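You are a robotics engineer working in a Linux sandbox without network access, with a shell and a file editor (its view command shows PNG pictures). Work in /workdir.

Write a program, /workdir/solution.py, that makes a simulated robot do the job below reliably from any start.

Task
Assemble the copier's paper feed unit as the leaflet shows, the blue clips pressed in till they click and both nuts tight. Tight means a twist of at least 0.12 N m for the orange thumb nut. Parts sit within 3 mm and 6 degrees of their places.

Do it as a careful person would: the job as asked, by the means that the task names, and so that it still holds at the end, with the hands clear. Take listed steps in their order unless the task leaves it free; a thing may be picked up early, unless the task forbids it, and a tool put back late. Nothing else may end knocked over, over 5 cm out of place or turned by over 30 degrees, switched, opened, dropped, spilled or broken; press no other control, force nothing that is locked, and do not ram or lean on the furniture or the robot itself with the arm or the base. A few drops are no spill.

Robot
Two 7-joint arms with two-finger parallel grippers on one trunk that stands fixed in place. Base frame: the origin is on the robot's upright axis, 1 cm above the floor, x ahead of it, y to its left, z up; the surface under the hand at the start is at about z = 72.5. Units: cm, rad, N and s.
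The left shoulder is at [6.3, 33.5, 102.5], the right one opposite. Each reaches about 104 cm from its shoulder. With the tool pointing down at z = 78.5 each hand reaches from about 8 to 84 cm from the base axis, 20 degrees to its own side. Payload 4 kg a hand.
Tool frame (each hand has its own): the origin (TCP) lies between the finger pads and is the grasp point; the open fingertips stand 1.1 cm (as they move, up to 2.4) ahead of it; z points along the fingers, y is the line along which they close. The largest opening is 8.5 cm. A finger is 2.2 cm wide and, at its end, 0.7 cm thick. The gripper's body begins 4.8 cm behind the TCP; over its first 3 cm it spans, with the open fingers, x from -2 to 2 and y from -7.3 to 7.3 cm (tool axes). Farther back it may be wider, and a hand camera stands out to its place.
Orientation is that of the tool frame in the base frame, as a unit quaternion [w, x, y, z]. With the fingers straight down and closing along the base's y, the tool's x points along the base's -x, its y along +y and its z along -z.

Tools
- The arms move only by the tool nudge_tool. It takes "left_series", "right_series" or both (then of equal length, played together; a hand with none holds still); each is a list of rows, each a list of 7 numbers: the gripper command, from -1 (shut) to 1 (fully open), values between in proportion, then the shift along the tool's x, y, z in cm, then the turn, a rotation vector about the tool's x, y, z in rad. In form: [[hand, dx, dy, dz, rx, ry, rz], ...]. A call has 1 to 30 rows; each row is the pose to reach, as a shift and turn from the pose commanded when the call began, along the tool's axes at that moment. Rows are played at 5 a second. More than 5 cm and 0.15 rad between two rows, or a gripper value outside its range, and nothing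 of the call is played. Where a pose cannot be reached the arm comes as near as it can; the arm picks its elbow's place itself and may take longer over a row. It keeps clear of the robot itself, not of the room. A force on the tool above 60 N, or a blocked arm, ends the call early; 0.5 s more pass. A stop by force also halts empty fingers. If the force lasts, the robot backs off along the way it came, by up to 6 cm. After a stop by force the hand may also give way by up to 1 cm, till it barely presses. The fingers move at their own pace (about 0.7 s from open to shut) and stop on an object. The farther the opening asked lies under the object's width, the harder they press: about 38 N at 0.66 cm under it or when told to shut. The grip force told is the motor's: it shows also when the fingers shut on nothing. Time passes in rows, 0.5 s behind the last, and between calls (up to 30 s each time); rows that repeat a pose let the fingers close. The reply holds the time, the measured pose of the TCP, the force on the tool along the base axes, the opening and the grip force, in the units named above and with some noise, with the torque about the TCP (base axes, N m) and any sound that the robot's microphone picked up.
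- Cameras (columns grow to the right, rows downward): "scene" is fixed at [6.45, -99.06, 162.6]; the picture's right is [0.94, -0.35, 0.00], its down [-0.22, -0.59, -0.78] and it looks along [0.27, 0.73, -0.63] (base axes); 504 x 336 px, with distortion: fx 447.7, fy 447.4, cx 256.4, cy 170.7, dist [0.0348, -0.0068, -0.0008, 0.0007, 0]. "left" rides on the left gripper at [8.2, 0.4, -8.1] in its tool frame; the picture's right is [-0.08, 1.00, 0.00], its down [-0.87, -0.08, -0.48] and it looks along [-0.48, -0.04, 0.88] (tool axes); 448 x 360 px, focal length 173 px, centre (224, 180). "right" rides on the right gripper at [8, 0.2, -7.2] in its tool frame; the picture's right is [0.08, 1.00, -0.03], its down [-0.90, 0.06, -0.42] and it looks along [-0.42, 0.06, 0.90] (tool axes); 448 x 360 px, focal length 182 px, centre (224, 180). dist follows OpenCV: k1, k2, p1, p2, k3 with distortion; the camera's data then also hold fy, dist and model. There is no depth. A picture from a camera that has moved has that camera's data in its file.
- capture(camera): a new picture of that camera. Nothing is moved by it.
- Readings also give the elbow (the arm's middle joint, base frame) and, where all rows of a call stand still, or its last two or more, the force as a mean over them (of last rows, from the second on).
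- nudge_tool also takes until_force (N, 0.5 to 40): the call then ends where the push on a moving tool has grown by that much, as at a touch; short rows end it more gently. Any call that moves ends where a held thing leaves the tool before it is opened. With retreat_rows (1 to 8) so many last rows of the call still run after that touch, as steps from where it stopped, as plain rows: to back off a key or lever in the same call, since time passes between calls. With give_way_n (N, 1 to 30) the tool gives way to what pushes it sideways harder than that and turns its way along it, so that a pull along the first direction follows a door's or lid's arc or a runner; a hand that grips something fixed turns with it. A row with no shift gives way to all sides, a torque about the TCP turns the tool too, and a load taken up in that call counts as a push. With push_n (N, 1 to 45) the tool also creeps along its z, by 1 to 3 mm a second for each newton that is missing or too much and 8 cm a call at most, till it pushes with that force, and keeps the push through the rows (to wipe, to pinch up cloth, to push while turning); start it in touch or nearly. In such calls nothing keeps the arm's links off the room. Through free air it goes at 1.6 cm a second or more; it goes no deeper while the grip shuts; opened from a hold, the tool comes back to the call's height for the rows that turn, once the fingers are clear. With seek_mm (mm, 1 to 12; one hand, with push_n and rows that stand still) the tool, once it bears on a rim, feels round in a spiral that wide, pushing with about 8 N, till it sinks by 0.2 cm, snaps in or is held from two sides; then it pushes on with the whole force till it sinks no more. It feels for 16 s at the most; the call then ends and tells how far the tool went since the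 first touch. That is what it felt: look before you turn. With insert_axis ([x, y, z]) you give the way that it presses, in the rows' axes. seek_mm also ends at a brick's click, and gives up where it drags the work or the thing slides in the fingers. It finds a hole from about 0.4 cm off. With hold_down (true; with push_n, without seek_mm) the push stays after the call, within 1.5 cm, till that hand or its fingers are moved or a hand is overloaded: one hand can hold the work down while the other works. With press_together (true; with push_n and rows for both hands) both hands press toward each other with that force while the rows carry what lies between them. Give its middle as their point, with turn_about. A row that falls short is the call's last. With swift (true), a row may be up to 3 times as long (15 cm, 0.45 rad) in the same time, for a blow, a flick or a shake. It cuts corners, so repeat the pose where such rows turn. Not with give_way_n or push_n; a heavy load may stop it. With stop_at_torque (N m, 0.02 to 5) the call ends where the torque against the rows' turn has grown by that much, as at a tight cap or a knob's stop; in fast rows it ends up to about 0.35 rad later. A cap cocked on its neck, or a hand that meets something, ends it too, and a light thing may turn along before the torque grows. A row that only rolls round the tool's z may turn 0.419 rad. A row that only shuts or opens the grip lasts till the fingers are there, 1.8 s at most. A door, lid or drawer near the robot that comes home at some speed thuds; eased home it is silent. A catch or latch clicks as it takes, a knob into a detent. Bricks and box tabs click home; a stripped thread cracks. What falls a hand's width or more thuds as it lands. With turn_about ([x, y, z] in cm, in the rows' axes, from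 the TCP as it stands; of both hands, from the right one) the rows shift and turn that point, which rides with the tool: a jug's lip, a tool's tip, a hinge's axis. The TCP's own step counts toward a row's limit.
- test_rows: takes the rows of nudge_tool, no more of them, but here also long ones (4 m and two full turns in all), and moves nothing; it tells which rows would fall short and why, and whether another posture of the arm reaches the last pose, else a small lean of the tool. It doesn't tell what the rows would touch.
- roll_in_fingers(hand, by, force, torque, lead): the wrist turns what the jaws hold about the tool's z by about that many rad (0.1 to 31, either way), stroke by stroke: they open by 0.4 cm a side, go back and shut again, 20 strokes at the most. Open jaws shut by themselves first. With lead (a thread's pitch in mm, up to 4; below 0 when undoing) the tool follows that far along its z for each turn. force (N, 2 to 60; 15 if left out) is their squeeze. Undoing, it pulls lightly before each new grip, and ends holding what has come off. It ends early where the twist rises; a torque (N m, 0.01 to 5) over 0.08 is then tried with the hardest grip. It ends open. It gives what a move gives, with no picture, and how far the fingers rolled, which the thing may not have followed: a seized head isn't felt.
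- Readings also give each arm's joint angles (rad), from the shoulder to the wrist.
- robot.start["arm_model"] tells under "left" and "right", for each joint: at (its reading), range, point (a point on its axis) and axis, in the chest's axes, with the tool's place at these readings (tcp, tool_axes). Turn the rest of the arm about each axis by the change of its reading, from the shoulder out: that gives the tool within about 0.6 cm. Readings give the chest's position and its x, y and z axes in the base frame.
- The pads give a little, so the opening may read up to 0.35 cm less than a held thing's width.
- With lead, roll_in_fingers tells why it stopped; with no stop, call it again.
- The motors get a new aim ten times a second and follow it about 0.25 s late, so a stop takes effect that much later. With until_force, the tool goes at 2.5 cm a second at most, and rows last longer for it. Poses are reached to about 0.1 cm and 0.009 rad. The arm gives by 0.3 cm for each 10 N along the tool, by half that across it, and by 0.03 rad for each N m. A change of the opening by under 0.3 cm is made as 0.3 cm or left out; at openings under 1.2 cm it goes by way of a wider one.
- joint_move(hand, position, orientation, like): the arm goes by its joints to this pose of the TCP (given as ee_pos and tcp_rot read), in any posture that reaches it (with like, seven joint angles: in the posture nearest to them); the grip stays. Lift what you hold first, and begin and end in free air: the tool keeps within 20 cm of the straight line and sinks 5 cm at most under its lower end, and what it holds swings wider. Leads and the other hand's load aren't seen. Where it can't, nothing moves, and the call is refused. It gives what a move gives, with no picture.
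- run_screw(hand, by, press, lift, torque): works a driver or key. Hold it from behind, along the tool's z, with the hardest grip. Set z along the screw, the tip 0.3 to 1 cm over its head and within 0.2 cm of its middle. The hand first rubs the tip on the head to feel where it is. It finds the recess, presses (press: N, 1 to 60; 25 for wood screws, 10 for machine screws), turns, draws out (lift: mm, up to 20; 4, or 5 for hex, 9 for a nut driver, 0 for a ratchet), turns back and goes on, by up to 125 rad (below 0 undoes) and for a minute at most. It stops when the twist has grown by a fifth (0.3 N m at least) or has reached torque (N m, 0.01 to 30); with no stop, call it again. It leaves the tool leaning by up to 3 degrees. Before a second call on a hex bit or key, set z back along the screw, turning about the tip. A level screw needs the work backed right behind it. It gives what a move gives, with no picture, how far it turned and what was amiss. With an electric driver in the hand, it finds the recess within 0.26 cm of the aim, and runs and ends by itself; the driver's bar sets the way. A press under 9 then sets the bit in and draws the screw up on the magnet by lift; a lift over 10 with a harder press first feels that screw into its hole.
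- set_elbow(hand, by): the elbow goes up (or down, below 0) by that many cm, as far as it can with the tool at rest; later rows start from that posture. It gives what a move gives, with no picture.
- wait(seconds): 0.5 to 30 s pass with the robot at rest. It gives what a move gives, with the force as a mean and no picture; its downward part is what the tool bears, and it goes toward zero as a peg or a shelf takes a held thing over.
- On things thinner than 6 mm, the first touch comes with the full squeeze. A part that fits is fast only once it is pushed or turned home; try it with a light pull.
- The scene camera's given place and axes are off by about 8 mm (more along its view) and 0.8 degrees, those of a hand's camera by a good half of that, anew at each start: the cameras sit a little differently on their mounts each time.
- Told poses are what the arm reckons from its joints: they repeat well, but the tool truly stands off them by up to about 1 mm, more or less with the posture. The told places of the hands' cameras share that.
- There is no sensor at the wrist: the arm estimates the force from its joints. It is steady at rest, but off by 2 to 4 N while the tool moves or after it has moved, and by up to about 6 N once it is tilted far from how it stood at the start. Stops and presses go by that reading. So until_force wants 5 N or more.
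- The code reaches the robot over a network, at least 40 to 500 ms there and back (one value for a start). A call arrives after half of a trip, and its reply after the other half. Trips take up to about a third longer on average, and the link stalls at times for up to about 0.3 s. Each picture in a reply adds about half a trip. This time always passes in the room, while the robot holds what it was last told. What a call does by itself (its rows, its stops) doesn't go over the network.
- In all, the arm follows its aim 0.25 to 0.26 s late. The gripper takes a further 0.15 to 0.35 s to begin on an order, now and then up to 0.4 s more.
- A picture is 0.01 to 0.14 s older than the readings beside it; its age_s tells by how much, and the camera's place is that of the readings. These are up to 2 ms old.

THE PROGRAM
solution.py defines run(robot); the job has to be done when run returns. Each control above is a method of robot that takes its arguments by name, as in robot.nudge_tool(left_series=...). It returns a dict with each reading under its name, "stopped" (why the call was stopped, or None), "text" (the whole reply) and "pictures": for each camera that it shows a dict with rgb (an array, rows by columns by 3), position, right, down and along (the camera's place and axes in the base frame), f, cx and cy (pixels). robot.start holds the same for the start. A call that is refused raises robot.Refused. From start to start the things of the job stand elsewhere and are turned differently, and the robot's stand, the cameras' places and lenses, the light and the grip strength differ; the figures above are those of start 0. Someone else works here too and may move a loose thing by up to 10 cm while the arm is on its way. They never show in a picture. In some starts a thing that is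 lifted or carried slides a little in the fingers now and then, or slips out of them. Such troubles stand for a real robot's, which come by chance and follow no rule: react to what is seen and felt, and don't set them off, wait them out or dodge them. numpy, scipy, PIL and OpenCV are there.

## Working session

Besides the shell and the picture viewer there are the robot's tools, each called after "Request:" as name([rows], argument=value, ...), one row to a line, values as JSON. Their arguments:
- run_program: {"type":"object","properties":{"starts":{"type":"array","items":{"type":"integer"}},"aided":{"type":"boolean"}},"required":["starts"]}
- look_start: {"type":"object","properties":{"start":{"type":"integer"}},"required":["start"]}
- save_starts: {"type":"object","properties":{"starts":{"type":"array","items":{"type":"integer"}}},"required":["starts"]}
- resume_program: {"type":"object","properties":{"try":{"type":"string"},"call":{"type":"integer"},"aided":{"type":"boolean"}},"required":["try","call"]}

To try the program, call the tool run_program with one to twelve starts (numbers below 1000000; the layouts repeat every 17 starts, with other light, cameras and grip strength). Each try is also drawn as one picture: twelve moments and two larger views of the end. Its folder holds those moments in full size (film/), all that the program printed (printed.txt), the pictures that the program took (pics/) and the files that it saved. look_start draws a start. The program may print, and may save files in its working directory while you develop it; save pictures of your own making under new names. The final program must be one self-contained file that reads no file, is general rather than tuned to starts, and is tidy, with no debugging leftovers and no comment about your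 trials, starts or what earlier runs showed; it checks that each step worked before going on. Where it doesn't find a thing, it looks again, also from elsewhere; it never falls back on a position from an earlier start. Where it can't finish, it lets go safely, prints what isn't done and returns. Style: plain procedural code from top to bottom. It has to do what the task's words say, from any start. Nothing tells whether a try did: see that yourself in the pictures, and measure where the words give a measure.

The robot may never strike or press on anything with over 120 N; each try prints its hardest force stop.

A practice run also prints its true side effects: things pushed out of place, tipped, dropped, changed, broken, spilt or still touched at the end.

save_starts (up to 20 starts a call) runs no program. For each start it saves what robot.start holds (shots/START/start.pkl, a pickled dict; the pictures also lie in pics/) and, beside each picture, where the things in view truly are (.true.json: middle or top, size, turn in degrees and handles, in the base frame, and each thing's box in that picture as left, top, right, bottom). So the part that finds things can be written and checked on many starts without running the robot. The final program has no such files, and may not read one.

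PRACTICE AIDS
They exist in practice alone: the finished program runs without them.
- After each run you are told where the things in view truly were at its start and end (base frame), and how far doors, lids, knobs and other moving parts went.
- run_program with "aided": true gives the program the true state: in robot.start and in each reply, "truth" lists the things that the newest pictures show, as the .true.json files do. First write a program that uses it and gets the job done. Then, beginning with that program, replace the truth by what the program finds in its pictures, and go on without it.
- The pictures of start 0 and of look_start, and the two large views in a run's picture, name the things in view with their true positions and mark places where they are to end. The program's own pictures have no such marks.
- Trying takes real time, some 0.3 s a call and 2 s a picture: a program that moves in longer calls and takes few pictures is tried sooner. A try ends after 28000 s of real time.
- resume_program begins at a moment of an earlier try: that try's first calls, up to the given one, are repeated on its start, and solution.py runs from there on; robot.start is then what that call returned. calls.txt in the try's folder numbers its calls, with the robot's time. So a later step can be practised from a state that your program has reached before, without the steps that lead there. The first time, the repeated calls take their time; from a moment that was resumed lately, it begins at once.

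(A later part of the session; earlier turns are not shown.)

```bash
cd /workdir && cat src/s4_find.py
```

```text
# ---------------------------------------------------------------- finding the parts

CELL = 0.15
MAP_X, MAP_Y = span(54, CELL), span(25, CELL) - 3
UPRIGHT, ON_HEAD, ON_END, ON_SIDE = 0 * X, np.pi * X, np.pi / 2 * X, np.pi / 2 * Y
TIPS = None  # set down this way, a part tips into a better one
RESTS = {  # how each kind can lie, best first, with the turn about the vertical after which it looks the same
    "spring": [(UPRIGHT, 0), (0.5 * X, TIPS), (ON_END, np.pi)],
    "pad": [(UPRIGHT, np.pi), (0.95 * X, TIPS), (1.22 * Y, TIPS), (ON_END, 2 * np.pi), (ON_HEAD, np.pi)],
    "bearing": [(UPRIGHT, np.pi), (ON_END, 2 * np.pi), (ON_SIDE, 2 * np.pi), (ON_HEAD, np.pi)],
    "green shaft": [(UPRIGHT, 2 * np.pi)],
    "black shaft": [(UPRIGHT, 2 * np.pi)],
    "clip": [(UPRIGHT, np.pi), (1.68 * Y, 2 * np.pi), (ON_HEAD, np.pi), (2.11 * X, 2 * np.pi)],
    "guide": [(UPRIGHT, np.pi), (0.95 * X, TIPS), (2.62 * X, 2 * np.pi), (2.92 * X, TIPS), (ON_HEAD, np.pi)],
    "nut": [(UPRIGHT, 0), (ON_END, 2 * np.pi), (ON_HEAD, 0)],
}
CUES = {  # what gives a kind away from above: a likeness, the solids that have it and their height; the least match
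    "green shaft": ("green", "green", 3.0, 6.0),
    "black shaft": ("black", "black", 3.0, 6.0),
    "guide": ("pale", "grey", 1.2, 12.5),
    "clip": ("blue", "blue", 0.8, 0.8),
    "nut": ("orange", "orange", 1.0, 1.2),
    "pad": ("warm or black", "cork", 1.3, 6.5),
    "bearing": ("glint", "white", 1.3, 2.8),
    "spring": ("glint", "steel", 0.8, 0.7),
}


def edge_maps(view, colour):
    """For 16 outward directions: how much each pixel looks like an edge, or like the rim of a colour."""
    if ("edges", colour) not in view.maps:
        image = view.image if colour is None else likeness(view, colour)
        gx, gy = (cv2.Sobel(image, cv2.CV_32F, d, 1 - d) / 8 for d in (1, 0))
        slopes = [cv2.addWeighted(gx, np.cos(a), gy, np.sin(a), 0) for a in np.arange(8) * np.pi / 8]
        if colour is None:
            strength = np.sqrt(np.einsum("kijc,kijc->kij", slopes, slopes) / 3)
            strength = np.maximum(strength - np.roll(strength, 4, 0), 0)
            maps = np.tile(strength / (strength + 7), (2, 1, 1))
        else:
            maps = np.clip(3 * np.r_[slopes, -np.array(slopes)], 0, 1)
        view.maps["edges", colour] = np.pad((255 * maps).astype(np.uint8), ((0, 0), (40, 40), (40, 40)))
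    return view.maps["edges", colour]


def face_match(pose, view, offsets):
    """How well the face that the pad turns to the camera has its colour."""
    facing = unit(at(camera(view)) - at(pose)) @ pose[:3, 2]
    points = apply(pose, grid(span(1.4, 0.7), span(0.5, 0.5), [0.28 * np.sign(facing)])) + offsets[:, None]
    like = likeness(view, "warm" if facing > 0 else "pale or black")
    return 7 * abs(facing) * (sample(like, pixels(view, apply(inv(camera(view)), points))).mean(1) - 0.5)


def match(shape, pose, view, offsets, screens):
    """How well the shape matches the picture when it is shifted by each offset: about its matching outline, in cm."""
    to_camera = inv(camera(view))
    edge = outline(shape, view, to_camera @ pose, screens)
    middle = apply(to_camera, at(pose))
    moves = pixels(view, apply(to_camera, at(pose) + offsets)) - pixels(view, middle)
    reach = min(int(np.abs(moves).max()) + 1, 40)
    u, v = np.round(edge.uv).astype(int).T + 40 - reach
    weight = (edge.length * middle[2] / view.f).astype(np.float32)
    score = np.zeros((2 * reach + 1,) * 2, np.float32)
    for colour in [None] + [c for c in set(edge.colours) if likeness(view, c) is not None]:
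        k = weight > 0 if colour is None else edge.rim & (edge.colours == colour)
        windows = np.lib.stride_tricks.sliding_window_view(edge_maps(view, colour), score.shape, (1, 2))
        direction = np.round(heading(edge.normal[k].T) * 8 / np.pi).astype(int) % 16
        score += np.tensordot(weight[k], windows[direction, v[k], u[k]], 1) / 255 - 0.25 * weight[k].sum()
    score = sample(score, (moves + reach)[None])[0]
    return score + face_match(pose, view, offsets) if "cork" in shape.by_colour else score


def overlap(shape, pose, view, colour):
    """How far a small part's silhouette and the patch of its colour coincide, from 0 to 1."""
    placed = inv(camera(view)) @ pose
    rays = at(placed) + grid(span(2, 0.1), span(2, 0.1), [0])
    rays = rays[in_sight(view, rays)]
    u, v = np.round(pixels(view, rays)).astype(int).T
    inside, coloured = blocked(shape, apply(inv(placed), 2 * rays), at(inv(placed))), likeness(view, colour)[v, u] > 0.2
    return (inside & coloured).sum() / max((inside | coloured).sum(), 1)


def refine(shape, pose, views, spread, reaches=(3, 2, 1.5), screens=()):
    """The pose near a given one that fits the pictures best, its match, and the share of its outline that agrees."""
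    def moved(x):
        return shift(x[:3]) @ turned(pose, x[3:])

    def trace(view, placed):
        return outline(shape, view, placed, screens)

    to_cameras = [inv(camera(view)) for view in views]
    x, agree = adjust([(view, trace) for view in views], lambda x: to_cameras @ moved(x), spread, reaches)
    score = np.mean([match(shape, moved(x), view, np.zeros((1, 3)), screens) for view in views])
    for colour in {"blue", "orange"} & set(shape.by_colour):
        score += 15 * np.mean([max(overlap(shape, moved(x), view, colour) - 0.6, 0) for view in views])
    return Record(pose=moved(x), score=score, agree=agree.mean())


def best(fits):
    return max(fits, key=lambda fit: fit.score)


def leading(fits, count):
    return sorted(fits, key=lambda fit: -fit.score)[:count]


def neighbours(spot, radius, but=None):
    """The frame and the known parts near a spot."""
    return [thing for thing in [job.frame] + job.parts if thing is not but
            and outside(thing.shape, apply(inv(thing.pose), [spot]))[0] < radius]


def sweep(shape, poses, views, offsets, screens=()):
    """Each pose, shifted by the offset at which it matches best."""
    scores = [sum(match(shape, pose, view, offsets, screens) for view in views) for pose in poses]
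    return [Record(pose=shift(offsets[s.argmax()]) @ pose, score=s.max()) for pose, s in zip(poses, scores)]


def clutter(shape, pose, view, screens):
    """The share of a part's surroundings that is neither plain board nor a known thing."""
    angle, eye = np.arange(24) * np.pi / 12, at(camera(view))
    ring = at(pose) + (shape.high.max() * 1.4 + 0.6) * np.c_[np.cos(angle), np.sin(angle), 0 * angle]
    for screen in screens:
        ring = ring[~blocked(screen.shape, apply(inv(screen.pose), 2 * ring - eye), apply(inv(screen.pose), eye), 0.3)]
    seen = apply(inv(camera(view)), ring)
    u, v = pixels(view, seen[in_sight(view, seen, 0.3)]).astype(int).T
    share = likeness(view, "pale or black")[v, u].sum() / len(angle)
    return share * (1 if (inv(job.frame.pose) @ pose)[1, 3] > -18 else 0.3)  # the floor shows past the near edge


def paler_inside(shape, pose, view, screens):
    """The share of a part's rim that is pale inside and not outside."""
    edge = outline(shape, view, inv(camera(view)) @ pose, screens)
    if not edge.rim.any():
        return 0.0
    inner, outer = (sample(likeness(view, "pale"), (edge.uv + d * edge.normal)[None])[0] for d in (-3, 3))
    return max((inner - outer)[edge.rim].mean(), 0.0)


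def streaks(pose, view):
    """How streaky the picture is round a pose, as coils are."""
    seen = apply(inv(camera(view)), at(pose)) + grid(span(0.45, 0.15), span(0.45, 0.15), [0])
    return sample(likeness(view, "streaky"), pixels(view, seen)[None]).mean()


def floor_gap(shape, pose):
    """How far a part hovers over the table, the board or the frame."""
    foot = np.r_[at(pose)[:2], apply(pose, shape.corners)[:, 2].min()]
    return min(outside(thing.shape, apply(inv(thing.pose), [foot]))[0] for thing in (job.room, job.frame))


def resting_guesses(kind, spot, views, screens):
    """The few best rough poses of a part that rests level at about a spot."""
    shape, offsets = job.shapes[kind], grid(span(1, 0.1), span(1, 0.1), np.arange(-0.6, 1.1, 0.2))
    guesses = []
    for rest, period in RESTS[kind]:
        middle = shift(spot - Z * apply(turn(rest), shape.corners)[:, 2].min())
        count = 0 if period is TIPS else int(period / max(0.22 / shape.high.max(), 0.05)) + 1
        tried = sweep(shape, [middle @ turn(Z * k * period / count) @ turn(rest) for k in range(count)], views,
                      offsets, screens)
        guesses += [t for k, t in enumerate(tried) if t is best([t, tried[k - 1], tried[(k + 1) % count]])]
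    return leading(guesses, 2 + len(RESTS[kind]))


def leaning_guesses(kind, guesses, known, views, screens):
    """The few best rough poses of a part that may lean on something."""
    size = job.shapes[kind].high.max()
    if kind in LONG:
        tilted = [guess.pose @ turn(Y * pitch) for guess in guesses for pitch in span(0.36, 0.06)]
    else:
        tilted = [turned(guess.pose, turn(Z * k * np.pi / 3)[:3, 0] * 0.35 / size)
                  for guess in guesses for k in range(6)]
    offsets = grid(*[span(0.35 + 0.05 * size, 0.1)] * 3)
    return leading(guesses + sweep(job.shapes[kind], [*known, *tilted], views, offsets, screens), 3)


def credit(kind, fit, views, screens):
    """A fit's score, corrected by what tells this kind from the things that look like it."""
    shape, score = job.shapes[kind], fit.score
    if CUES[kind][0] == "glint":
        score -= 10 * min(clutter(shape, fit.pose, view, screens) for view in views)
    if kind == "spring":
        score += 5 * (np.mean([streaks(fit.pose, view) for view in views]) - 0.38)
    if kind == "guide":
        score *= 0.25 + np.mean([paler_inside(shape, fit.pose, view, screens) for view in views])
    return score * min(26 / min(norm(at(camera(view)) - at(fit.pose)) for view in views), 1) ** 3


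def recognise(kind, spot, views, known=()):
    """The best way to explain the pictures by a part of this kind that rests at a spot, or is near a known pose."""
    shape, screens = job.shapes[kind], neighbours(spot, 4)
    guesses = resting_guesses(kind, spot, views, screens)
    fit = max((refine(shape, guess.pose, views, [0.3, 0.3, 0.2, 1e-4, 1e-4, 0.2], (4, 3, 2, 1.5), screens)
               for guess in guesses),
              key=lambda fit: fit.score + 4 * min(floor_gap(shape, fit.pose) + 0.4, 0) * (kind not in LONG))
    if kind != "spring":
        leaning = best(refine(shape, guess.pose, views, [0.3] * 6, (4, 3, 2, 2, 1.5), screens)
                       for guess in leaning_guesses(kind, guesses, known, views, screens))
        fit = leaning if leaning.score > 1.1 * fit.score + 0.2 else fit
    gap = floor_gap(shape, fit.pose)
    if kind not in LONG and -0.55 < gap < 0.4:
        fit.pose = refine(shape, shift(-Z * gap) @ fit.pose, views, [0.3, 0.3, 0.005, 1e-4, 1e-4, 0.2],
                          screens=screens).pose
    if "shaft" in kind:
        fit.pose = fit.pose @ turn(-X * np.arctan2(fit.pose[2, 1], fit.pose[2, 2]))
    return Record(kind=kind, shape=shape, pose=fit.pose, score=credit(kind, fit, views, screens), agree=fit.agree,
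                  seat=None, slack=0.15)


def clarity(view, points):
    """How well a picture shows each point: best from near and from above."""
    seen = apply(inv(camera(view)), points)
    u, v = pixels(view, seen).T
    inside = ramp(np.minimum(np.minimum(v, view.centre[1] + 28 - v), view.centre[0] - abs(u - view.centre[0])), 0, 20)
    return inside * (20 * (camera(view)[2, 3] - points[:, 2]) / (seen ** 2).sum(1)) ** 3


def plan_map(views, colour, height):
    """A colour's likeness on a level above the board, seen from above."""
    points = apply(job.frame.pose, grid(MAP_X, MAP_Y, [height]))
    total, weights = 0, 0.03
    for view in views:
        weight = clarity(view, points).reshape(len(MAP_X), -1)
        uv = pixels(view, apply(inv(camera(view)), points)).reshape(len(MAP_X), -1, 2)
        total, weights = total + weight * sample(likeness(view, colour), uv), weights + weight
    return (total / weights).astype(np.float32)


def covers(thing, spots, margin):
    """Which spots lie over or under a thing."""
    corners = apply(inv(job.frame.pose) @ thing.pose, thing.shape.corners)[:, :2].astype(np.float32)
    middle, size, angle = cv2.minAreaRect(corners)
    local = apply(turn(-Z * np.radians(angle)) @ inv(job.frame.pose @ shift([*middle, 0])), spots)
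    return (abs(local[:, :2]) < np.array(size) / 2 + margin).all(1)


def likely_spots(kind, cue, views, count, floor):
    """The spots, at a height above the board, on which a part of this kind seems to rest and no known part does."""
    _, colour, height, _ = CUES[kind]
    body, cells = job.shapes[kind].by_colour[colour], apply(job.frame.pose, grid(MAP_X, MAP_Y, [floor]))
    like, vivid = plan_map(views, cue, floor + height), cue in ("green", "blue", "orange")
    for part in job.parts:
        if part.kind == kind or (part.seat is None and not vivid):
            like[covers(part, cells, 0.5).reshape(like.shape)] = 0
    if floor == 0 and not vivid:
        like[covers(job.frame, cells, 0.5).reshape(like.shape)] = 0
    if floor > 0 and kind not in LONG:
        like[~covers(job.frame, cells, 1.5).reshape(like.shape)] = 0
    if cue == "glint":
        dull = plan_map(views, "pale or black", height)
        like *= 1 - cv2.dilate(cv2.morphologyEx(dull, cv2.MORPH_OPEN, np.ones((31, 1))), np.ones((3, 3)))
    size = span(body.high[:2].max() + 1.5, CELL)
    score, spots = 0, []
    for yaw in np.arange(0, np.pi, 0.5 / body.high.max()):
        gap = outside(body, apply(turn(Z * yaw), grid(size, size, [body.low[2] * 0.7 + body.high[2] * 0.3])))
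        inner, outer = gap < 0.05, (gap > 0.3) & (gap < 1.0)
        kernel = (inner / inner.sum() - outer / outer.sum()).reshape(len(size), -1)
        score = np.maximum(score, cv2.filter2D(like, -1, kernel).ravel())
    x, y = grid(MAP_X, MAP_Y).T / job.scale
    score *= (y > -23.5) & ((y < 19) | (abs(x) > 25))  # neither past the table's edge nor on the leaflet
    if cue == "warm":
        score[(abs(x) > 39) | (y > 14.5)] *= 0.35  # the table is about as warm as cork
    if kind == "spring" and job.setbacks < 4:
        score[(abs(x + 33.8) < 5.5) & (abs(y + 17.3) < 1.6)] = 0  # the lettering on the board looks like coils
    while len(spots) < count and score.max() > 0.04:
        spots.append(cells[score.argmax()])
        score[norm(cells - spots[-1], axis=1) < max(1.5, body.high.max() + 0.3)] = 0
    return spots


def clearest(views, spot):
    ranked = sorted(((clarity(view, spot[None])[0], view) for view in views), key=lambda pair: -pair[0])
    return [view for clear, view in ranked[:3] if clear >= 0.1 * ranked[0][0]]


def least_score(kind):
    return CUES[kind][3] * 0.9 ** np.clip(job.setbacks - 1, 0, 3)


def promise(part):
    """A part's score, less for each time that one was sought there in vain."""
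    return part.score * 0.7 ** sum(other.kind == part.kind and norm(at(other.pose) - at(part.pose)) < 1.2
                                   for other in job.in_vain)


def take_stock(views, floors=(0,), spots=()):
    """Adds to the known parts those that are missing and show in the pictures."""
    for kind in CUES:
        missing = len(SEATS[kind]) - sum(part.kind == kind for part in job.parts)
        if missing and views:
            likely = [spot for cue, floor in product(CUES[kind][0].split(" or "), floors)
                      for spot in likely_spots(kind, cue, views, missing + (2 if kind in LONG else 3), floor)]
            found = [recognise(kind, spot, clearest(views, spot)) for spot in [*likely, *spots]]
            for part in sorted(found, key=lambda part: -promise(part) * np.sqrt(part.agree)):
                core = at(part.pose) + 0.6 * Z * (kind in ROUND)  # a peg or a stud may stand in these
                if missing and promise(part) > least_score(kind) and not neighbours(core, 0.25):
                    job.parts.append(part)
                    missing -= 1
            for view in views:
                view.maps.clear()
            log("stock", kind, sorted([round(float(p.score), 1) for p in found])[::-1][:6], missing)


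def look_at(arm, target, distance, asides=(0.0,), lean=0.0):
    """Pictures of a place, taken from the first side that the hand can reach; none if there is no such side."""
    make_room(arm)
    arm.opening = 8.5
    for more, yaw in product((0, -0.25, 0.25, -0.5, 0.5), (np.pi, arm.side * np.pi / 2, -arm.side * np.pi / 2, 0)):
        poses = [viewpoint(arm, target, yaw, lean + more, distance, aside) for aside in asides]
        if all(in_range(arm, pose) and hand_fits(arm, pose, 8.5, 0.8) for pose in poses) and try_travel(arm, poses[0]):
            return [snap(arm)] + [snap(arm) for pose in poses[1:] if try_travel(arm, pose)]
    return []


def survey():
    """Finds all the loose parts anew."""
    views = []
    for arm in job.arms[::-1]:
        for x, rows in ((7, (-17, -3, 11)), (21, (11, -3, -17)), (35, (-17, -3, 11))):
            for y in rows:
                views += look_at(arm, apply(job.frame.pose, [-arm.side * x, y, 0]), 22)
    job.parts = [part for part in job.parts if part.seat is not None]
    take_stock(views)


def nearest_arms(spot):
    return sorted(job.arms, key=lambda arm: norm(spot - arm.shoulder))


def look_closely(spot, distance, aside):
    """Two pictures of a spot, by the nearer hand if it can."""
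    for arm, farther in product(nearest_arms(spot), (0, 3, 7)):
        views = look_at(arm, spot, distance + farther, (-aside, aside))
        if views:
            return views
    return []


def loose(kind):
    return [part for part in job.parts if part.kind == kind and part.seat is None]


def loose_neighbours(part, radius):
    return [other for other in neighbours(at(part.pose), radius, part)
            if other is not job.frame and other.seat is None and other.kind not in LONG]


def forget(part):
    job.parts, job.last_seen = [other for other in job.parts if other is not part], at(part.pose)


def below(spot):
    return np.r_[spot[:2], job.frame.pose[2, 3]]


def inspect(part):
    """Looks closely at a loose part and gives it as it lies now. After a setback, it also looks round the part."""
    views = look_closely(at(part.pose), 15.5 + 0.3 * part.shape.high.max(), 0.15 if part.kind == "spring" else 0.28)
    forget(part)
    seen = views and recognise(part.kind, below(at(part.pose)), views, [part.pose])
    log("inspect", part.kind, job.count, seen and (apply(inv(job.frame.pose), at(seen.pose)).round(2).tolist(), rest_of(seen), round(float(np.degrees(np.arccos(seen.pose[2, 2])))), round(float(seen.score), 1), round(float(seen.agree), 2), truly(seen)))
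    if not seen or seen.score < least_score(part.kind):
        job.in_vain.append(part)
        raise Setback(f"the {part.kind} is not where it was")
    job.parts.append(seen)
    if job.setbacks:
        for other in loose_neighbours(seen, 5):
            forget(other)
        take_stock(views)
    return seen


def search(kind):
    """Looks for a missing part: round where it was last seen, then everywhere, then closely in and on the frame."""
    if job.setbacks < 3:
        take_stock([view for ahead in (-6, 6) for view in look_closely(below(job.last_seen) + X * ahead, 23, 0.25)])
    if not loose(kind):
        survey()
    if not loose(kind):
        views = [view for spot in apply(job.frame.pose, grid([-7, 7], [-5, 2], [2]))
                 for view in look_closely(spot, 21, 0.2)]
        spots = {"glint": grid(span(12, 2), span(6, 2), [0.3]), "pale": grid(span(6, 2), span(6, 2), [3, 4.5, 6])}
        take_stock(views, (0.6, 2.2, 3.8, 5.4), apply(job.frame.pose, spots.get(CUES[kind][0], np.zeros((0, 3)))))
    if not loose(kind):
        raise Setback(f"no {kind} is to be seen")
```

```bash
cd /workdir && cat src/s6_job.py; cat dev/t_one.py dev/ed.py
```

```text
# ---------------------------------------------------------------- taking and fitting a part

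ENTRY = {  # how far above its seat a part can first touch, and below what height it has found its way in
    "spring": (0.8, 0.35), "pad": (0.5, 0.25), "bearing": (2.4, 0.4), "green shaft": (1.05, 0.42),
    "black shaft": (1.05, 0.3), "clip": (0.54, 0.38), "guide": (1.25, 0.35), "nut": (0.84, 0.6),
}
THREAD, PITCH, THREAD_TURN = 0.5, 0.08, 25.0  # how far a nut goes down, how far per turn, and the least it turns
GIVE = 0.047  # how far the arm's aim lies beyond what it presses on, for each newton
PATIENCE = 9  # setbacks in a row


def lift(arm, height):
    """Raises the held part, but does not pull on one that is fast."""
    if not glide(arm, shift(Z * height) @ arm.pose, 0.5, until_force=9) and job.reply["stopped"]:
        raise Setback(f"the {arm.held.kind} is stuck")


def pick(plan):
    arm, part = plan.arm, plan.part
    arm.opening = 8.5
    travel(arm, backed(part.pose @ plan.grip, HOVER))
    if part.kind != "spring":  # its open coils show no clear outline from the side
        seen = refine(part.shape, part.pose, [snap(arm)], [0.15, 0.15, 0.005, 1e-4, 1e-4, 0.02],
                      screens=neighbours(at(part.pose), 4, part))
        log("hover", job.count, at(seen.pose) - at(part.pose), seen.agree, seen.score / part.score)
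        if seen.agree < 0.55 * part.agree or norm(at(seen.pose) - at(part.pose)) > 0.4:
            raise Setback(f"the {part.kind} has moved")
        part.pose = seen.pose
    grasp, arm.opening = part.pose @ plan.grip, plan.width + plan.spare
    play(arm, [arm.pose] + path(arm, [backed(grasp, 2.5)], 1.5))
    if not glide(arm, grasp, 0.5, until_force=8) and norm(at(measured(arm)) - at(grasp)) > 0.2:
        raise Setback(f"the fingers met something beside the {part.kind}")
    squeeze, dent = 0.9, 0.35
    if part.kind == "pad" and plan.width > 3:  # end to end it bows, so the grip is light and must not drag on the board
        squeeze, dent = 0.2, 1.0
        glide(arm, backed(grasp, -0.6), 0.15, until_force=6)
        glide(arm, backed(arm.pose, 0.32))
    width = set_opening(arm, max(plan.width - squeeze, 0))
    log("grip", width, plan.width, float(reading(arm, "gripper_force")))
    if not -dent < width - plan.width < 0.15 or width < 0.2 or reading(arm, "gripper_force") < 1:
        set_opening(arm, max(width + 0.4, plan.width + plan.spare))
        job.in_vain.append(part)
        forget(part)
        raise Setback(f"the fingers missed the {part.kind}")
    arm.held, arm.width, arm.taken_from = part, width, part.pose
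    arm.in_hand = shift(at(inv(measured(arm)) @ grasp) * [1, 0, 1]) @ inv(plan.grip)
    lift(arm, 1.5)


def check_hold(arm):
    """Measures how the part sits in the fingers, and gives the picture."""
    part, view = arm.held, snap(arm)
    in_tool = [Record(**{**vars(view), "tool": np.eye(4)})]
    firm = refine(part.shape, arm.in_hand, in_tool, [0.012, 0.012, 0.012, 0.002, 0.002, 0.002])
    sunk = sweep(part.shape, [arm.in_hand], in_tool, -np.arange(0.1, 0.8, 0.03)[:, None] * view.tool[2, :3])[0]
    slid = refine(part.shape, sunk.pose, in_tool, [0.012, 0.012, 0.1, 0.002, 0.02, 0.002])
    fit = slid if slid.score > 1.1 * firm.score + 0.7 and slid.agree > max(firm.agree + 0.1, 0.75) else firm
    log("hold", view.n, *[(at(f.pose - arm.in_hand).round(2).tolist(), round(float(turn_of(f.pose @ inv(arm.in_hand))[1]), 2), round(float(f.score), 1), round(float(f.agree), 2)) for f in (firm, slid)], "SLID" if fit is slid else "", truly(Record(**{**vars(part), "pose": view.tool @ fit.pose})))
    arm.in_hand, part.pose = fit.pose, view.tool @ fit.pose
    return view


def aim(arm, seat):
    """The tool's pose that puts the held part in its seat, by one picture of both the part and the frame."""
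    view = check_hold(arm)

    def moved(x):
        return shift(at(seat)) @ nudged(x) @ shift(-at(seat))

    x, agree = adjust([(view, frame_outline)], lambda x: [inv(camera(view)) @ moved(x) @ job.frame.pose],
                      [0.1] * 3 + [0.002, 0.002, 0.005], (6, 4, 3, 2, 1.5))
    log("frame", x, agree)
    if agree[0] < 0.42 or norm(x[:3]) > 0.35:
        job.frame_known = False
        raise Setback("the frame has moved")
    goal = moved(x) @ seat @ inv(arm.in_hand)
    if not hand_fits(arm, goal, arm.width, -0.2):
        raise Setback(f"the {arm.held.kind} sits badly in the fingers")
    return goal


def lower(arm, goal):
    """Goes down toward the goal till something bears, and gives the height left."""
    glide(arm, shift(-Z * 0.35) @ goal, 0.15, until_force=6)
    log("lowered", at(measured(arm)) - at(goal))
    return measured(arm)[2, 3] - goal[2, 3]


def feel_rim(arm, goal, entry):
    """Touches the rim beside a shallow seat with the held part, and gives the goal at its true height."""
    beside = goal @ shift(Y * 0.45)
    glide(arm, shift(Z * (entry + 0.4)) @ beside)
    goal = shift(Z * np.clip(lower(arm, beside) - entry, -0.3, 0.3)) @ goal
    log("rim", at(goal)[2] - at(beside)[2])
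    glide(arm, shift(Z * (entry + 0.25)) @ goal @ shift(Y * 0.45))
    return goal


def circle(pose, radius):
    return [shift([radius * np.cos(a), radius * np.sin(a), 0]) @ pose for a in np.arange(10) * 0.7]


def feel_in(arm, goal, enough):
    """Lowers the held part. While it bears on a rim, it circles under a light push till it sinks in."""
    height = lower(arm, goal)
    for radius in (0.06, 0.1, 0.14, 0.18, 0.23, 0.28):
        if height < enough or clicked():
            break
        play(arm, circle(shift(Z * (height - 0.18)) @ goal, radius))
        log("ring", radius, at(measured(arm)) - at(goal), reading(arm, "wrist_force"))
        if measured(arm)[2, 3] - goal[2, 3] < height - 0.07:
            glide(arm, shift(Z * (height - 0.2)) @ goal)
            height = lower(arm, goal)
    return height < enough or clicked()


def let_go(arm):
    arm.held.pose, arm.held = measured(arm) @ arm.in_hand, None
    set_opening(arm, arm.width + 0.6)
    glide(arm, backed(arm.pose, HOVER), 1.0)


def clicked():
    return "snap" in job.sounds or "click" in job.sounds


def press_clip(arm):
    """Presses and eases off. Till the clip clicks, it does so again, harder and rocking it."""
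    for force, radius in ((38, 0), (45, 0.15), (45, 0.3)):
        if not clicked():
            play(arm, circle(arm.pose, radius) * (1 + (radius > 0)) + [arm.pose], push_n=force)
            glide(arm, backed(arm.pose, GIVE * norm(reading(arm, "wrist_force"))), 0.5)
            log("push", force, job.sounds, reading(arm, "wrist_force"))
    if not clicked():
        raise Setback("the clip did not click")


def tighten_nut(arm, goal, seat):
    """Runs the nut down its stud till the twist has risen twice, as a single rise may be noise."""
    lowest = np.r_[at(goal)[:2], seat[2, 3] + fingertip(arm.width) - 0.2 * job.scale]
    rolled, rises, misses = 0.0, 0, 0
    for _ in range(10):
        torque = 0.3 if rolled < 2 * THREAD_TURN else 0.2  # weak pads slip under the higher one
        job.reply = job.robot.roll_in_fingers(hand=arm.name, by=31, torque=torque, lead=10 * PITCH)
        rolled += job.reply["fingers rolled"]
        arm.pose, stopped = measured(arm), job.reply["stopped"] or ""
        log("roll", rolled, at(measured(arm)) - lowest, lowest[2] - goal[2, 3], job.reply["stopped"], job.reply.get("heard"), peek(arm))
        if "rose to the torque" in stopped or "turns too hard" in stopped:
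            rises += 1 if rolled > THREAD_TURN else 0.5
        if rises >= 2:
            return
        misses += "nothing" in stopped
        if misses > 1:
            raise Setback("the nut came off its stud")
        set_opening(arm, arm.width + 0.8)
        play(arm, [shift(lowest + Z * max(THREAD - rolled * PITCH / (2 * np.pi), 0.1)) @ attitude(arm.pose)])
    job.setbacks = PATIENCE
    raise Setback("the nut did not come tight")


def sits(part, views):
    """Whether the pictures show a part where it was put."""
    seen = refine(part.shape, part.pose, views, [0.05] * 3 + [0.01] * 3, screens=neighbours(at(part.pose), 12, part))
    log("sits", part.kind, job.count, at(seen.pose) - at(part.pose), seen.score, seen.agree, truly(part))
    return seen.agree > 0.35 and norm(at(seen.pose) - at(part.pose)) < 0.3


def fit_part(plan):
    arm, part = plan.arm, plan.part
    (entry, enough), job.sounds = job.scale * np.array(ENTRY[part.kind]), ""
    for _ in range(2):
        travel(arm, shift(Z * (entry + 1.5)) @ plan.target @ inv(arm.in_hand))
        goal = aim(arm, plan.target)
        glide(arm, shift(Z * (entry + 0.5)) @ goal, 0.5)
        goal = aim(arm, plan.target)
        if part.kind in ("pad", "clip", "nut"):
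            goal = feel_rim(arm, goal, entry)
        glide(arm, shift(Z * (entry + 0.25)) @ goal)
        if feel_in(arm, goal, enough):
            break
        lift(arm, goal[2, 3] + entry + 1.5 - arm.pose[2, 3])
    else:
        raise Setback(f"the {part.kind} did not go in")
    if part.kind == "clip":
        press_clip(arm)
    if part.kind == "nut":
        tighten_nut(arm, goal, plan.target)
    let_go(arm)
    part.pose, part.slack = goal @ arm.in_hand, 0.25 * ("shaft" in part.kind)
    if not (part.kind in ("clip", "nut") or sits(part, [snap(arm)])
            or sits(part, look_closely(at(part.pose), 16, 0.2) or [snap(arm)])):
        forget(part)
        raise Setback(f"the {part.kind} is not in its seat")
    part.pose, part.seat = plan.target, min(SEATS[part.kind], key=lambda seat: norm(at(seat_pose(seat) - plan.target)))


def set_down(arm, place):
    travel(arm, shift(Z * 1.5) @ place @ inv(arm.in_hand))
    check_hold(arm)
    goal = shift(-Z * 0.2) @ place @ inv(arm.in_hand)
    glide(arm, shift(Z * 0.8) @ goal, 0.5)
    if lower(arm, goal) > 0.4:
        lower(arm, goal)
    let_go(arm)


def holding(arm):
    return arm.held and abs(reading(arm, "gripper_width") - arm.width) < 0.25


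def recover(arm):
    """Frees a hand after a setback: what it holds goes back where it lay, and what it lost counts as missing."""
    with suppress(*job.mishaps):
        if holding(arm):
            lift(arm, 3)
            set_down(arm, arm.taken_from)
    with suppress(*job.mishaps):
        if holding(arm):
            glide(arm, shift(below(at(arm.pose)) - at(arm.pose)) @ arm.pose, 0.3, until_force=6)
    with suppress(*job.mishaps):
        if arm.held:
            part, arm.held = arm.held, None
            part.pose = measured(arm) @ arm.in_hand
            forget(part)
            set_opening(arm, arm.width + 0.6)
        if arm.pose[2, 3] < job.frame.pose[2, 3] + 12:
            glide(arm, backed(arm.pose, 3), 1.0)


# ---------------------------------------------------------------- the job

def seat_pose(seat):
    return job.frame.pose @ shift(job.scale * np.array(seat))


def open_seats(kind):
    return [seat_pose(seat) for seat in SEATS[kind] if all(part.seat != seat for part in job.parts)]


def advance(kind):
    """Fits one part of this kind, or makes one move that is needed before that."""
    if not job.frame_known:
        find_frame()
        survey()
    if not loose(kind):
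        search(kind)
    part = inspect(loose(kind)[-1 - job.setbacks // 2 % len(loose(kind))])
    seats = [(seat, 0.05 * norm(at(seat) - at(part.pose))) for seat in open_seats(kind)]
    pinches = PINCHES[kind] if kind in LONG + ROUND else PINCHES[kind][:1]
    plan = rest_of(part) == 0 and plan_move(part, seats, pinches, [0] if kind == "nut" else [0, 0.2])
    if plan:
        log("plan fit", plan.arm.name, at(inv(plan.grip)), split(plan.arm, part.pose @ plan.grip)[3:], split(plan.arm, plan.target @ plan.grip)[3:])
        pick(plan)
        fit_part(plan)
        return
    plan, others = plan_righting(part) or plan_shifting(part), loose_neighbours(part, 3.5)
    if not plan and others:
        plan = plan_shifting(inspect(others[job.setbacks % len(others)]))
    if not plan:
        raise Setback(f"no hand can take the {kind}")
    log("plan move", plan.part.kind, plan.arm.name, plan.width, at(inv(plan.grip)), split(plan.arm, plan.part.pose @ plan.grip)[3:], split(plan.arm, plan.target @ plan.grip))
    pick(plan)
    set_down(plan.arm, plan.target)


def assemble():
    """Fits the parts in the leaflet's order, and stops at the first kind that cannot be fitted."""
    for kind in SEATS:
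        for _ in range(12 + 6 * len(SEATS[kind])):
            if not open_seats(kind) or job.setbacks >= PATIENCE:
                break
            checkpoint(kind)
            try:
                advance(kind)
                job.setbacks = 0
            except job.mishaps as setback:
                log("SETBACK", setback)
                job.setbacks, job.trouble = job.setbacks + 1, setback
                for arm in job.arms:
                    recover(arm)
        if open_seats(kind):
            return


def run(robot):
    set_up(robot)
    assemble()
    for arm in job.arms:
        with suppress(*job.mishaps):
            park(arm)
    left = [f"{len(open_seats(kind))} x {kind}" for kind in SEATS if open_seats(kind)]
    print(f"Not fitted: {', '.join(left)} ({job.trouble})." if left else "The feed unit is assembled.")
from lib import *
import lib; lib.make_room=lambda a:0; lib.log=lambda *a:0
class R:
    Refused=KeyError
    def test_rows(s,**k): return dict(text='')
kind=sys.argv[1]
for a in sys.argv[2:]:
    d,ns=a.split(':'); r,s=d.split('_'); d='/workdir/runs/%03d_start%s'%(int(r),s)
    S=load_run(d,'survey'); arms=[S[-1].arm,S[0].arm]; del S
    for n in ns.split(','):
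        V=[loadv(d+'/v%03d.pkl'%(int(n)-k)) for k in (1,0)]
        mid=np.mean([apply(camera(v),[0,-3,15]) for v in V],0)
        p=min(loose(kind),key=lambda p:norm(at(p.pose)-mid)); forget(p)
        p=recognise(kind,below(at(p.pose)),V,[p.pose]); job.parts.append(p)
        job.robot=R(); job.setbacks=int(os.environ.get("SB",0)); job.arms=arms
        for a in job.arms: a.pose=a.home; job.reply[a.name+'_joint angles']=[0]*7
        t=time.time(); plan=plan_righting(p); how='right'
        if not plan: plan=plan_shifting(p); how='shift'
        print(n,rest_of(p),'%.1f'%p.score,apply(inv(job.frame.pose),at(p.pose)).round(1),how,plan and (plan.arm.name,round(plan.width,2),at(inv(plan.grip)).round(2),'lean %.2f %.2f'%(lean_of(p.pose@plan.grip),lean_of(plan.target@plan.grip)),'tilt %.2f'%np.arccos(plan.target[2,2])),'%.0fs'%(time.time()-t))
def sub(f,a,b,n=1):
    f='/workdir/src/'+[x for x in __import__('os').listdir('/workdir/src') if x.startswith(f)][0]
    s=open(f).read(); assert s.count(a)>=1,(f,a); open(f,'w').write(s.replace(a,b) if n==0 else s.replace(a,b,n))
def put(f,name,text):
    """replace def name(...) by text"""
    f='/workdir/src/'+[x for x in __import__('os').listdir('/workdir/src') if x.startswith(f)][0]
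    s=open(f).read(); a=s.index('\ndef %s('%name)+1; b=s.find('\n\n\n',a); b=len(s) if b<0 else b+3
    open(f,'w').write(s[:a]+(text.strip('\n')+('\n\n\n' if s[b-3:b]=='\n\n\n' else '\n') if text else '')+s[b:])
```

```bash
cd /workdir && cat dev/t_two.py; cat dev/x8.py; cat dev/dbg.py; cat dev/lib.py; cat dev/rep.sh
```

```text
from lib import *
import lib; lib.make_room=lambda a:0; lib.log=lambda *a:0
class R:
    Refused=KeyError
    def test_rows(s,**k): return dict(text='')
kind=sys.argv[1]
for a in sys.argv[2:]:
    d,ns=a.split(':'); r,s=d.split('_'); d='/workdir/runs/%03d_start%s'%(int(r),s)
    S=load_run(d,'survey'); arms=[S[-1].arm,S[0].arm]; del S
    for n in ns.split(','):
        V=[loadv(d+'/v%03d.pkl'%(int(n)-k)) for k in (1,0)]
        mid=np.mean([apply(camera(v),[0,-3,15]) for v in V],0)
        p=min(loose(kind),key=lambda p:norm(at(p.pose)-mid)); forget(p)
        p=recognise(kind,below(at(p.pose)),V,[p.pose]); job.parts.append(p)
        job.robot=R(); job.setbacks=int(os.environ.get("SB",0)); job.arms=arms
        for a in job.arms: a.pose=a.home; job.reply[a.name+'_joint angles']=[0]*7
        t=time.time(); plan=plan_righting(p); how='right'
        if not plan: plan=plan_shifting(p); how='shift'
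        print(n,rest_of(p),'%.1f'%p.score,apply(inv(job.frame.pose),at(p.pose)).round(1),how,plan and (plan.arm.name,round(plan.width,2),at(inv(plan.grip)).round(2),'lean %.2f %.2f'%(lean_of(p.pose@plan.grip),lean_of(plan.target@plan.grip)),'tilt %.2f'%np.arccos(plan.target[2,2])),'%.0fs'%(time.time()-t))
        targets=free_places(p,RESTS[kind][2][0]); print(len(targets),[round(c,1) for _,c in targets[:12]])
        for arm,grip in product(job.arms,grips(p,PINCHES[kind][:2],[0.9,1.0])):
            start=p.pose@grip.pose
            if in_range(arm,start) and in_range(arm,backed(start,HOVER)):
                ends=[q@s for q,_ in targets for s in symmetries(kind)]
                e1=[e for e in ends if lean_of(e@grip.pose)<1.1]; e2=[e for e in e1 if in_range(arm,e@grip.pose)]
                B=list(bites(arm,p,grip))
                print(arm.name,grip.cost,'%.2f'%lean_of(start),len(e1),len(e2),len(B),hand_fits(arm,backed(start,HOVER-grip.depth),8.5,.4),[sum(hand_fits(arm,e@b[0],grip.width+.6,.1,p) for e in e2) for b in B[:3]], [round(gap_between(arm.shapes[2.3],start@shift([a,0,.1]),job.room),2) for a in (-.6,0,.6)] if 2.3 in arm.shapes else '')
            else: print(arm.name,'out',end=' ')

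# drop injection
_series, _follow = series, follow
job.drop = None
_rng = None; _dropped = []
def follow(arm, corners):
    global _rng
    _rng = _rng or np.random.default_rng(int(abs(job.frame.pose[0, 3]) * 1e4))
    if arm.held and _dropped.count(arm.held.kind) < (1 + (len(SEATS[arm.held.kind]) > 2)) and _rng.random() < (0.5 if arm.held.kind in LONG + ("spring", "pad") else 0.25) and norm(at(corners[-1]) - at(arm.pose)) > 5:
        n = min(len(path(arm, corners)), 21)
        job.drop = int(_rng.integers(0, max(n - 3, 1)))
        _dropped.append(arm.held.kind); log("INJECT", arm.held.kind, job.drop, n)
    return _follow(arm, corners)
def series(arm, poses):
    s = _series(arm, poses)
    if job.drop is not None:
        rows = s[arm.name + "_series"]
        rows += [list(rows[-1]) for _ in range(6)]
        for r in rows[job.drop:job.drop + 4]: r[0] = (arm.width + 1.2) / 4.25 - 1
        job.drop = None
    return s
_advance = advance
def advance(kind):
    if kind == ["guide", "clip", "", "", "black shaft", ""][int(abs(job.frame.pose[0, 3]) * 1e3) % 6] and not hasattr(job, "refound"):
        job.refound, job.frame_known = True, False; log("INJECT refind")
    _advance(kind)

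import pickle, time
np.set_printoptions(suppress=True, linewidth=170, precision=3)
job.count = 0
job.tag = ""
def log(*a):
    with open("log.txt", "a") as f: print("%.0f c%d" % (job.reply.get("clock", 0), job.calls), *[round(float(x), 2) if isinstance(x, (float, np.floating)) else x for x in a], file=f)
def snap(arm):
    r = job.robot.capture(camera=arm.name)
    job.count += 1
    job.truth = r.get("truth") or []
    pickle.dump(dict(pic=r["pictures"][arm.name], truth=job.truth, tag=job.tag, reply={k: v for k, v in job.reply.items() if k not in ("pictures", "truth")},
                     arm={k: v for k, v in vars(arm).items() if k not in ("held", "shapes")}, frame=(job.frame.pose, job.scale),
                     held=arm.held and {k: v for k, v in vars(arm.held).items() if k not in ("shape", "views")},
                     parts=[{k: v for k, v in vars(p).items() if k not in ("shape", "views")} for p in job.parts]), open("v%03d.pkl" % job.count, "wb"))
    v = make_view(arm, r["pictures"][arm.name]); v.n = job.count
    return v
job.calls = 0
class Counted:
    def __init__(self, robot): self.r = robot; self.start = robot.start; self.Refused = robot.Refused
    def __getattr__(self, name):
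        def f(**kw):
            job.calls += 1
            r = getattr(self.r, name)(**kw)
            if name in ("nudge_tool", "roll_in_fingers", "wait", "joint_move"):
                h = kw.get("hand") or ("left" if "left_series" in kw else "right")
                opts = {k: v for k, v in kw.items() if "series" not in k}
                extra = {k: v for k, v in r.items() if v and not k.startswith(("left_", "right_", "chest")) and "joints allow" not in k and k not in ("text", "clock", "pictures", "truth") and not k.startswith("stopped ")}
                if "as was asked" in extra.get("stopped", ""): extra["stopped"] = "touch"
                with open("moves.txt", "a") as o:
                    print(job.calls, r.get("clock"), h[0], name[:5], len(kw.get(h + "_series", [])), opts or "", np.round(apply(inv(job.frame.pose), r[h + "_ee_pos"]), 2), "F", r[h + "_wrist_force"], "w", r[h + "_gripper_width"], r[h + "_gripper_force"], "q", np.round(r[h + "_joint angles"], 1).tolist(), "E", round(r[h + "_elbow"][2]), extra or "", file=o)
            elif name == "test_rows" and "fall short" in r["text"]:
                with open("moves.txt", "a") as o: print(job.calls, "test", r["text"][:170], file=o)
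            return r
        return f

def checkpoint(tag):
    job.tag = tag
    log("==", tag, "cpu", round(time.process_time()))
NAMES={'pad spring':'spring','cork separation pad':'pad','white bearing':'bearing','green pick roller shaft':'green shaft','black transport roller shaft':'black shaft','paper guide':'guide','blue bearing clip':'clip','orange thumb nut':'nut'}
def truly(p):
    mid = apply(p.pose, (p.shape.low + p.shape.high) / 2)
    ts = [t for t in job.truth if NAMES.get(t["name"]) == p.kind]
    if not ts: return "T?"
    t = min(ts, key=lambda t: norm(t["centre"] - mid))
    return "T%s t%d" % ((t["centre"] - mid).round(1).tolist(), t["tilt"])
_survey, _run = survey, run
def survey():
    tag, job.tag = job.tag, "survey"; _survey(); job.tag = tag
def run(robot):
    _run(Counted(robot))
    log("END", [k for k in SEATS if open_seats(k)])
    if "extra" in globals(): extra()
def peek(arm):
    snap(arm)
    return [(t["name"][:6], np.round(apply(inv(job.frame.pose), t["centre"]), 1).tolist(), int(t["yaw"]), int(t["tilt"])) for t in job.truth if ("nut" in t["name"] and norm(t["centre"] - at(arm.pose)) < 6) or "guide" in t["name"]]
_log = log
def log(*a):
    if a[0] == "SETBACK" and not isinstance(a[1], Setback):
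        import traceback; a += (traceback.format_exc(),)
    _log(*a)
import os; os.environ['OPENBLAS_NUM_THREADS']='1'
import glob,pickle,json,time,sys
for _f in sorted(glob.glob('/workdir/src/s*.py')): exec(compile(open(_f).read(),_f,'exec'))
np.set_printoptions(suppress=True,linewidth=170,precision=3)
def sheet(ims,cols,out,W=None,H=None):
    W=W or max(i.shape[1] for i in ims); H=H or max(i.shape[0] for i in ims)
    o=np.zeros((H*((len(ims)+cols-1)//cols),W*cols,3),np.uint8)
    for k,i in enumerate(ims):
        s=min(W/i.shape[1],H/i.shape[0]); i=cv2.resize(i,(max(1,int(i.shape[1]*s)),max(1,int(i.shape[0]*s))),interpolation=cv2.INTER_AREA if s<1 else cv2.INTER_CUBIC)
        o[k//cols*H:k//cols*H+i.shape[0],k%cols*W:k%cols*W+i.shape[1]]=i
    cv2.imwrite(out,o[...,::-1])
def draw(v,items,s=4,crop=8,text=None,bare=False):
    im=cv2.resize(np.clip(v.image,0,255).astype(np.uint8),None,fx=s,fy=s,interpolation=cv2.INTER_CUBIC); allp=[]
    if bare: v=Record(**{**vars(v),'hand':make_shape([box('black',90,91,90,91,90,91)],10)})
    for shape,pose in items:
        e=outline(shape,v,inv(camera(v))@pose); allp.append(pixels(v,apply(inv(camera(v))@pose,shape.corners)))
        for p,k in zip(e.uv,e.rim): cv2.circle(im,tuple(np.round(((p+.5)*s-.5)*16).astype(int)),16,(255,0,0) if k else (0,255,0),-1,cv2.LINE_AA,4)
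    if crop and allp:
        p=np.vstack(allp); lo=np.clip(p.min(0)-crop,0,[440,350]); hi=np.maximum(p.max(0)+crop,lo+8); im=im[int(lo[1]*s):int(hi[1]*s),int(lo[0]*s):int(hi[0]*s)]
    im=im[::-1,::-1].copy()
    if text: cv2.putText(im,text,(2,int(im.shape[1]/14)),0,im.shape[1]/450,(255,0,255),max(1,int(im.shape[1]/250)),cv2.LINE_AA)
    return im
def q2T(p,q):
    M=shift(p); M[:3,:3]=Rotation.from_quat(np.roll(q,-1)).as_matrix(); return M
NAMES={'pad spring':'spring','cork separation pad':'pad','white bearing':'bearing','green pick roller shaft':'green shaft','black transport roller shaft':'black shaft','paper guide':'guide','blue bearing clip':'clip','orange thumb nut':'nut'}
def set_scale(pose,s):
    if abs(getattr(job,'_s',0)-s)>1e-3:
        job._s=s; set_frame(pose,s)
        job.shapes={k:make_shape(v,0.25 if 'shaft' in k or k=='guide' else 0.14,s) for k,v in part_solids().items()}
    job.frame.pose=job.room.pose=job.fixtures.pose=pose
def loadv(f,arms=None):
    d=pickle.load(open(f,'rb')); job.reply=d['reply']; set_scale(*d['frame']); arm=Record(**{'failed':[],**d['arm']},shapes={})
    v=make_view(arm,d['pic']); v.d=d; v.tag=d['tag']; v.n=int(f[-7:-4])
    job.parts=[Record(**p,shape=job.shapes[p['kind']]) for p in d['parts']]
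    arm.held=d['held'] and Record(**d['held'],shape=job.shapes[d['held']['kind']])
    return v
def load_run(d,tag):
    out=[]
    for f in sorted(glob.glob(d+'/v*.pkl')):
        if pickle.load(open(f,'rb'))['tag']==tag: out.append(loadv(f))
        elif out: break
    return out
def truths(views):
    T={}
    for v in views:
        for t in v.d['truth']:
            if t['name'] in NAMES: T[(NAMES[t['name']],)+tuple(t['centre'])]=t
    return T
def log(*a): print(*a)
job.in_vain=[]; job.setbacks=0
job.parts=[]
#!/bin/bash
# rep.sh RUN : short report
cd /workdir/runs
for d in $1_start*; do
  echo "$d: $(tail -1 $d/log.txt | cut -c1-60) moves $(grep -c 'plan move' $d/log.txt) minElbow $(grep -o ' E [0-9]*' $d/moves.txt | sort -k2n | head -1) $(grep -o 'hardest press[^,}]*' $d/moves.txt | tail -1) rings $(grep -c ' ring ' $d/log.txt) slid $(grep -c SLID $d/log.txt)"
  grep -h -E "INJECT|SETBACK|contorted| now " $d/log.txt | cut -c1-110 | head -${2:-8} | sed 's/^/    /'
  echo "    rolls $(grep ' roll ' $d/log.txt | awk '{printf "%s%s ", $4, (/rose/?"!":(/too hard/?"h":(/None None/?"":"?")))}')"
done
```

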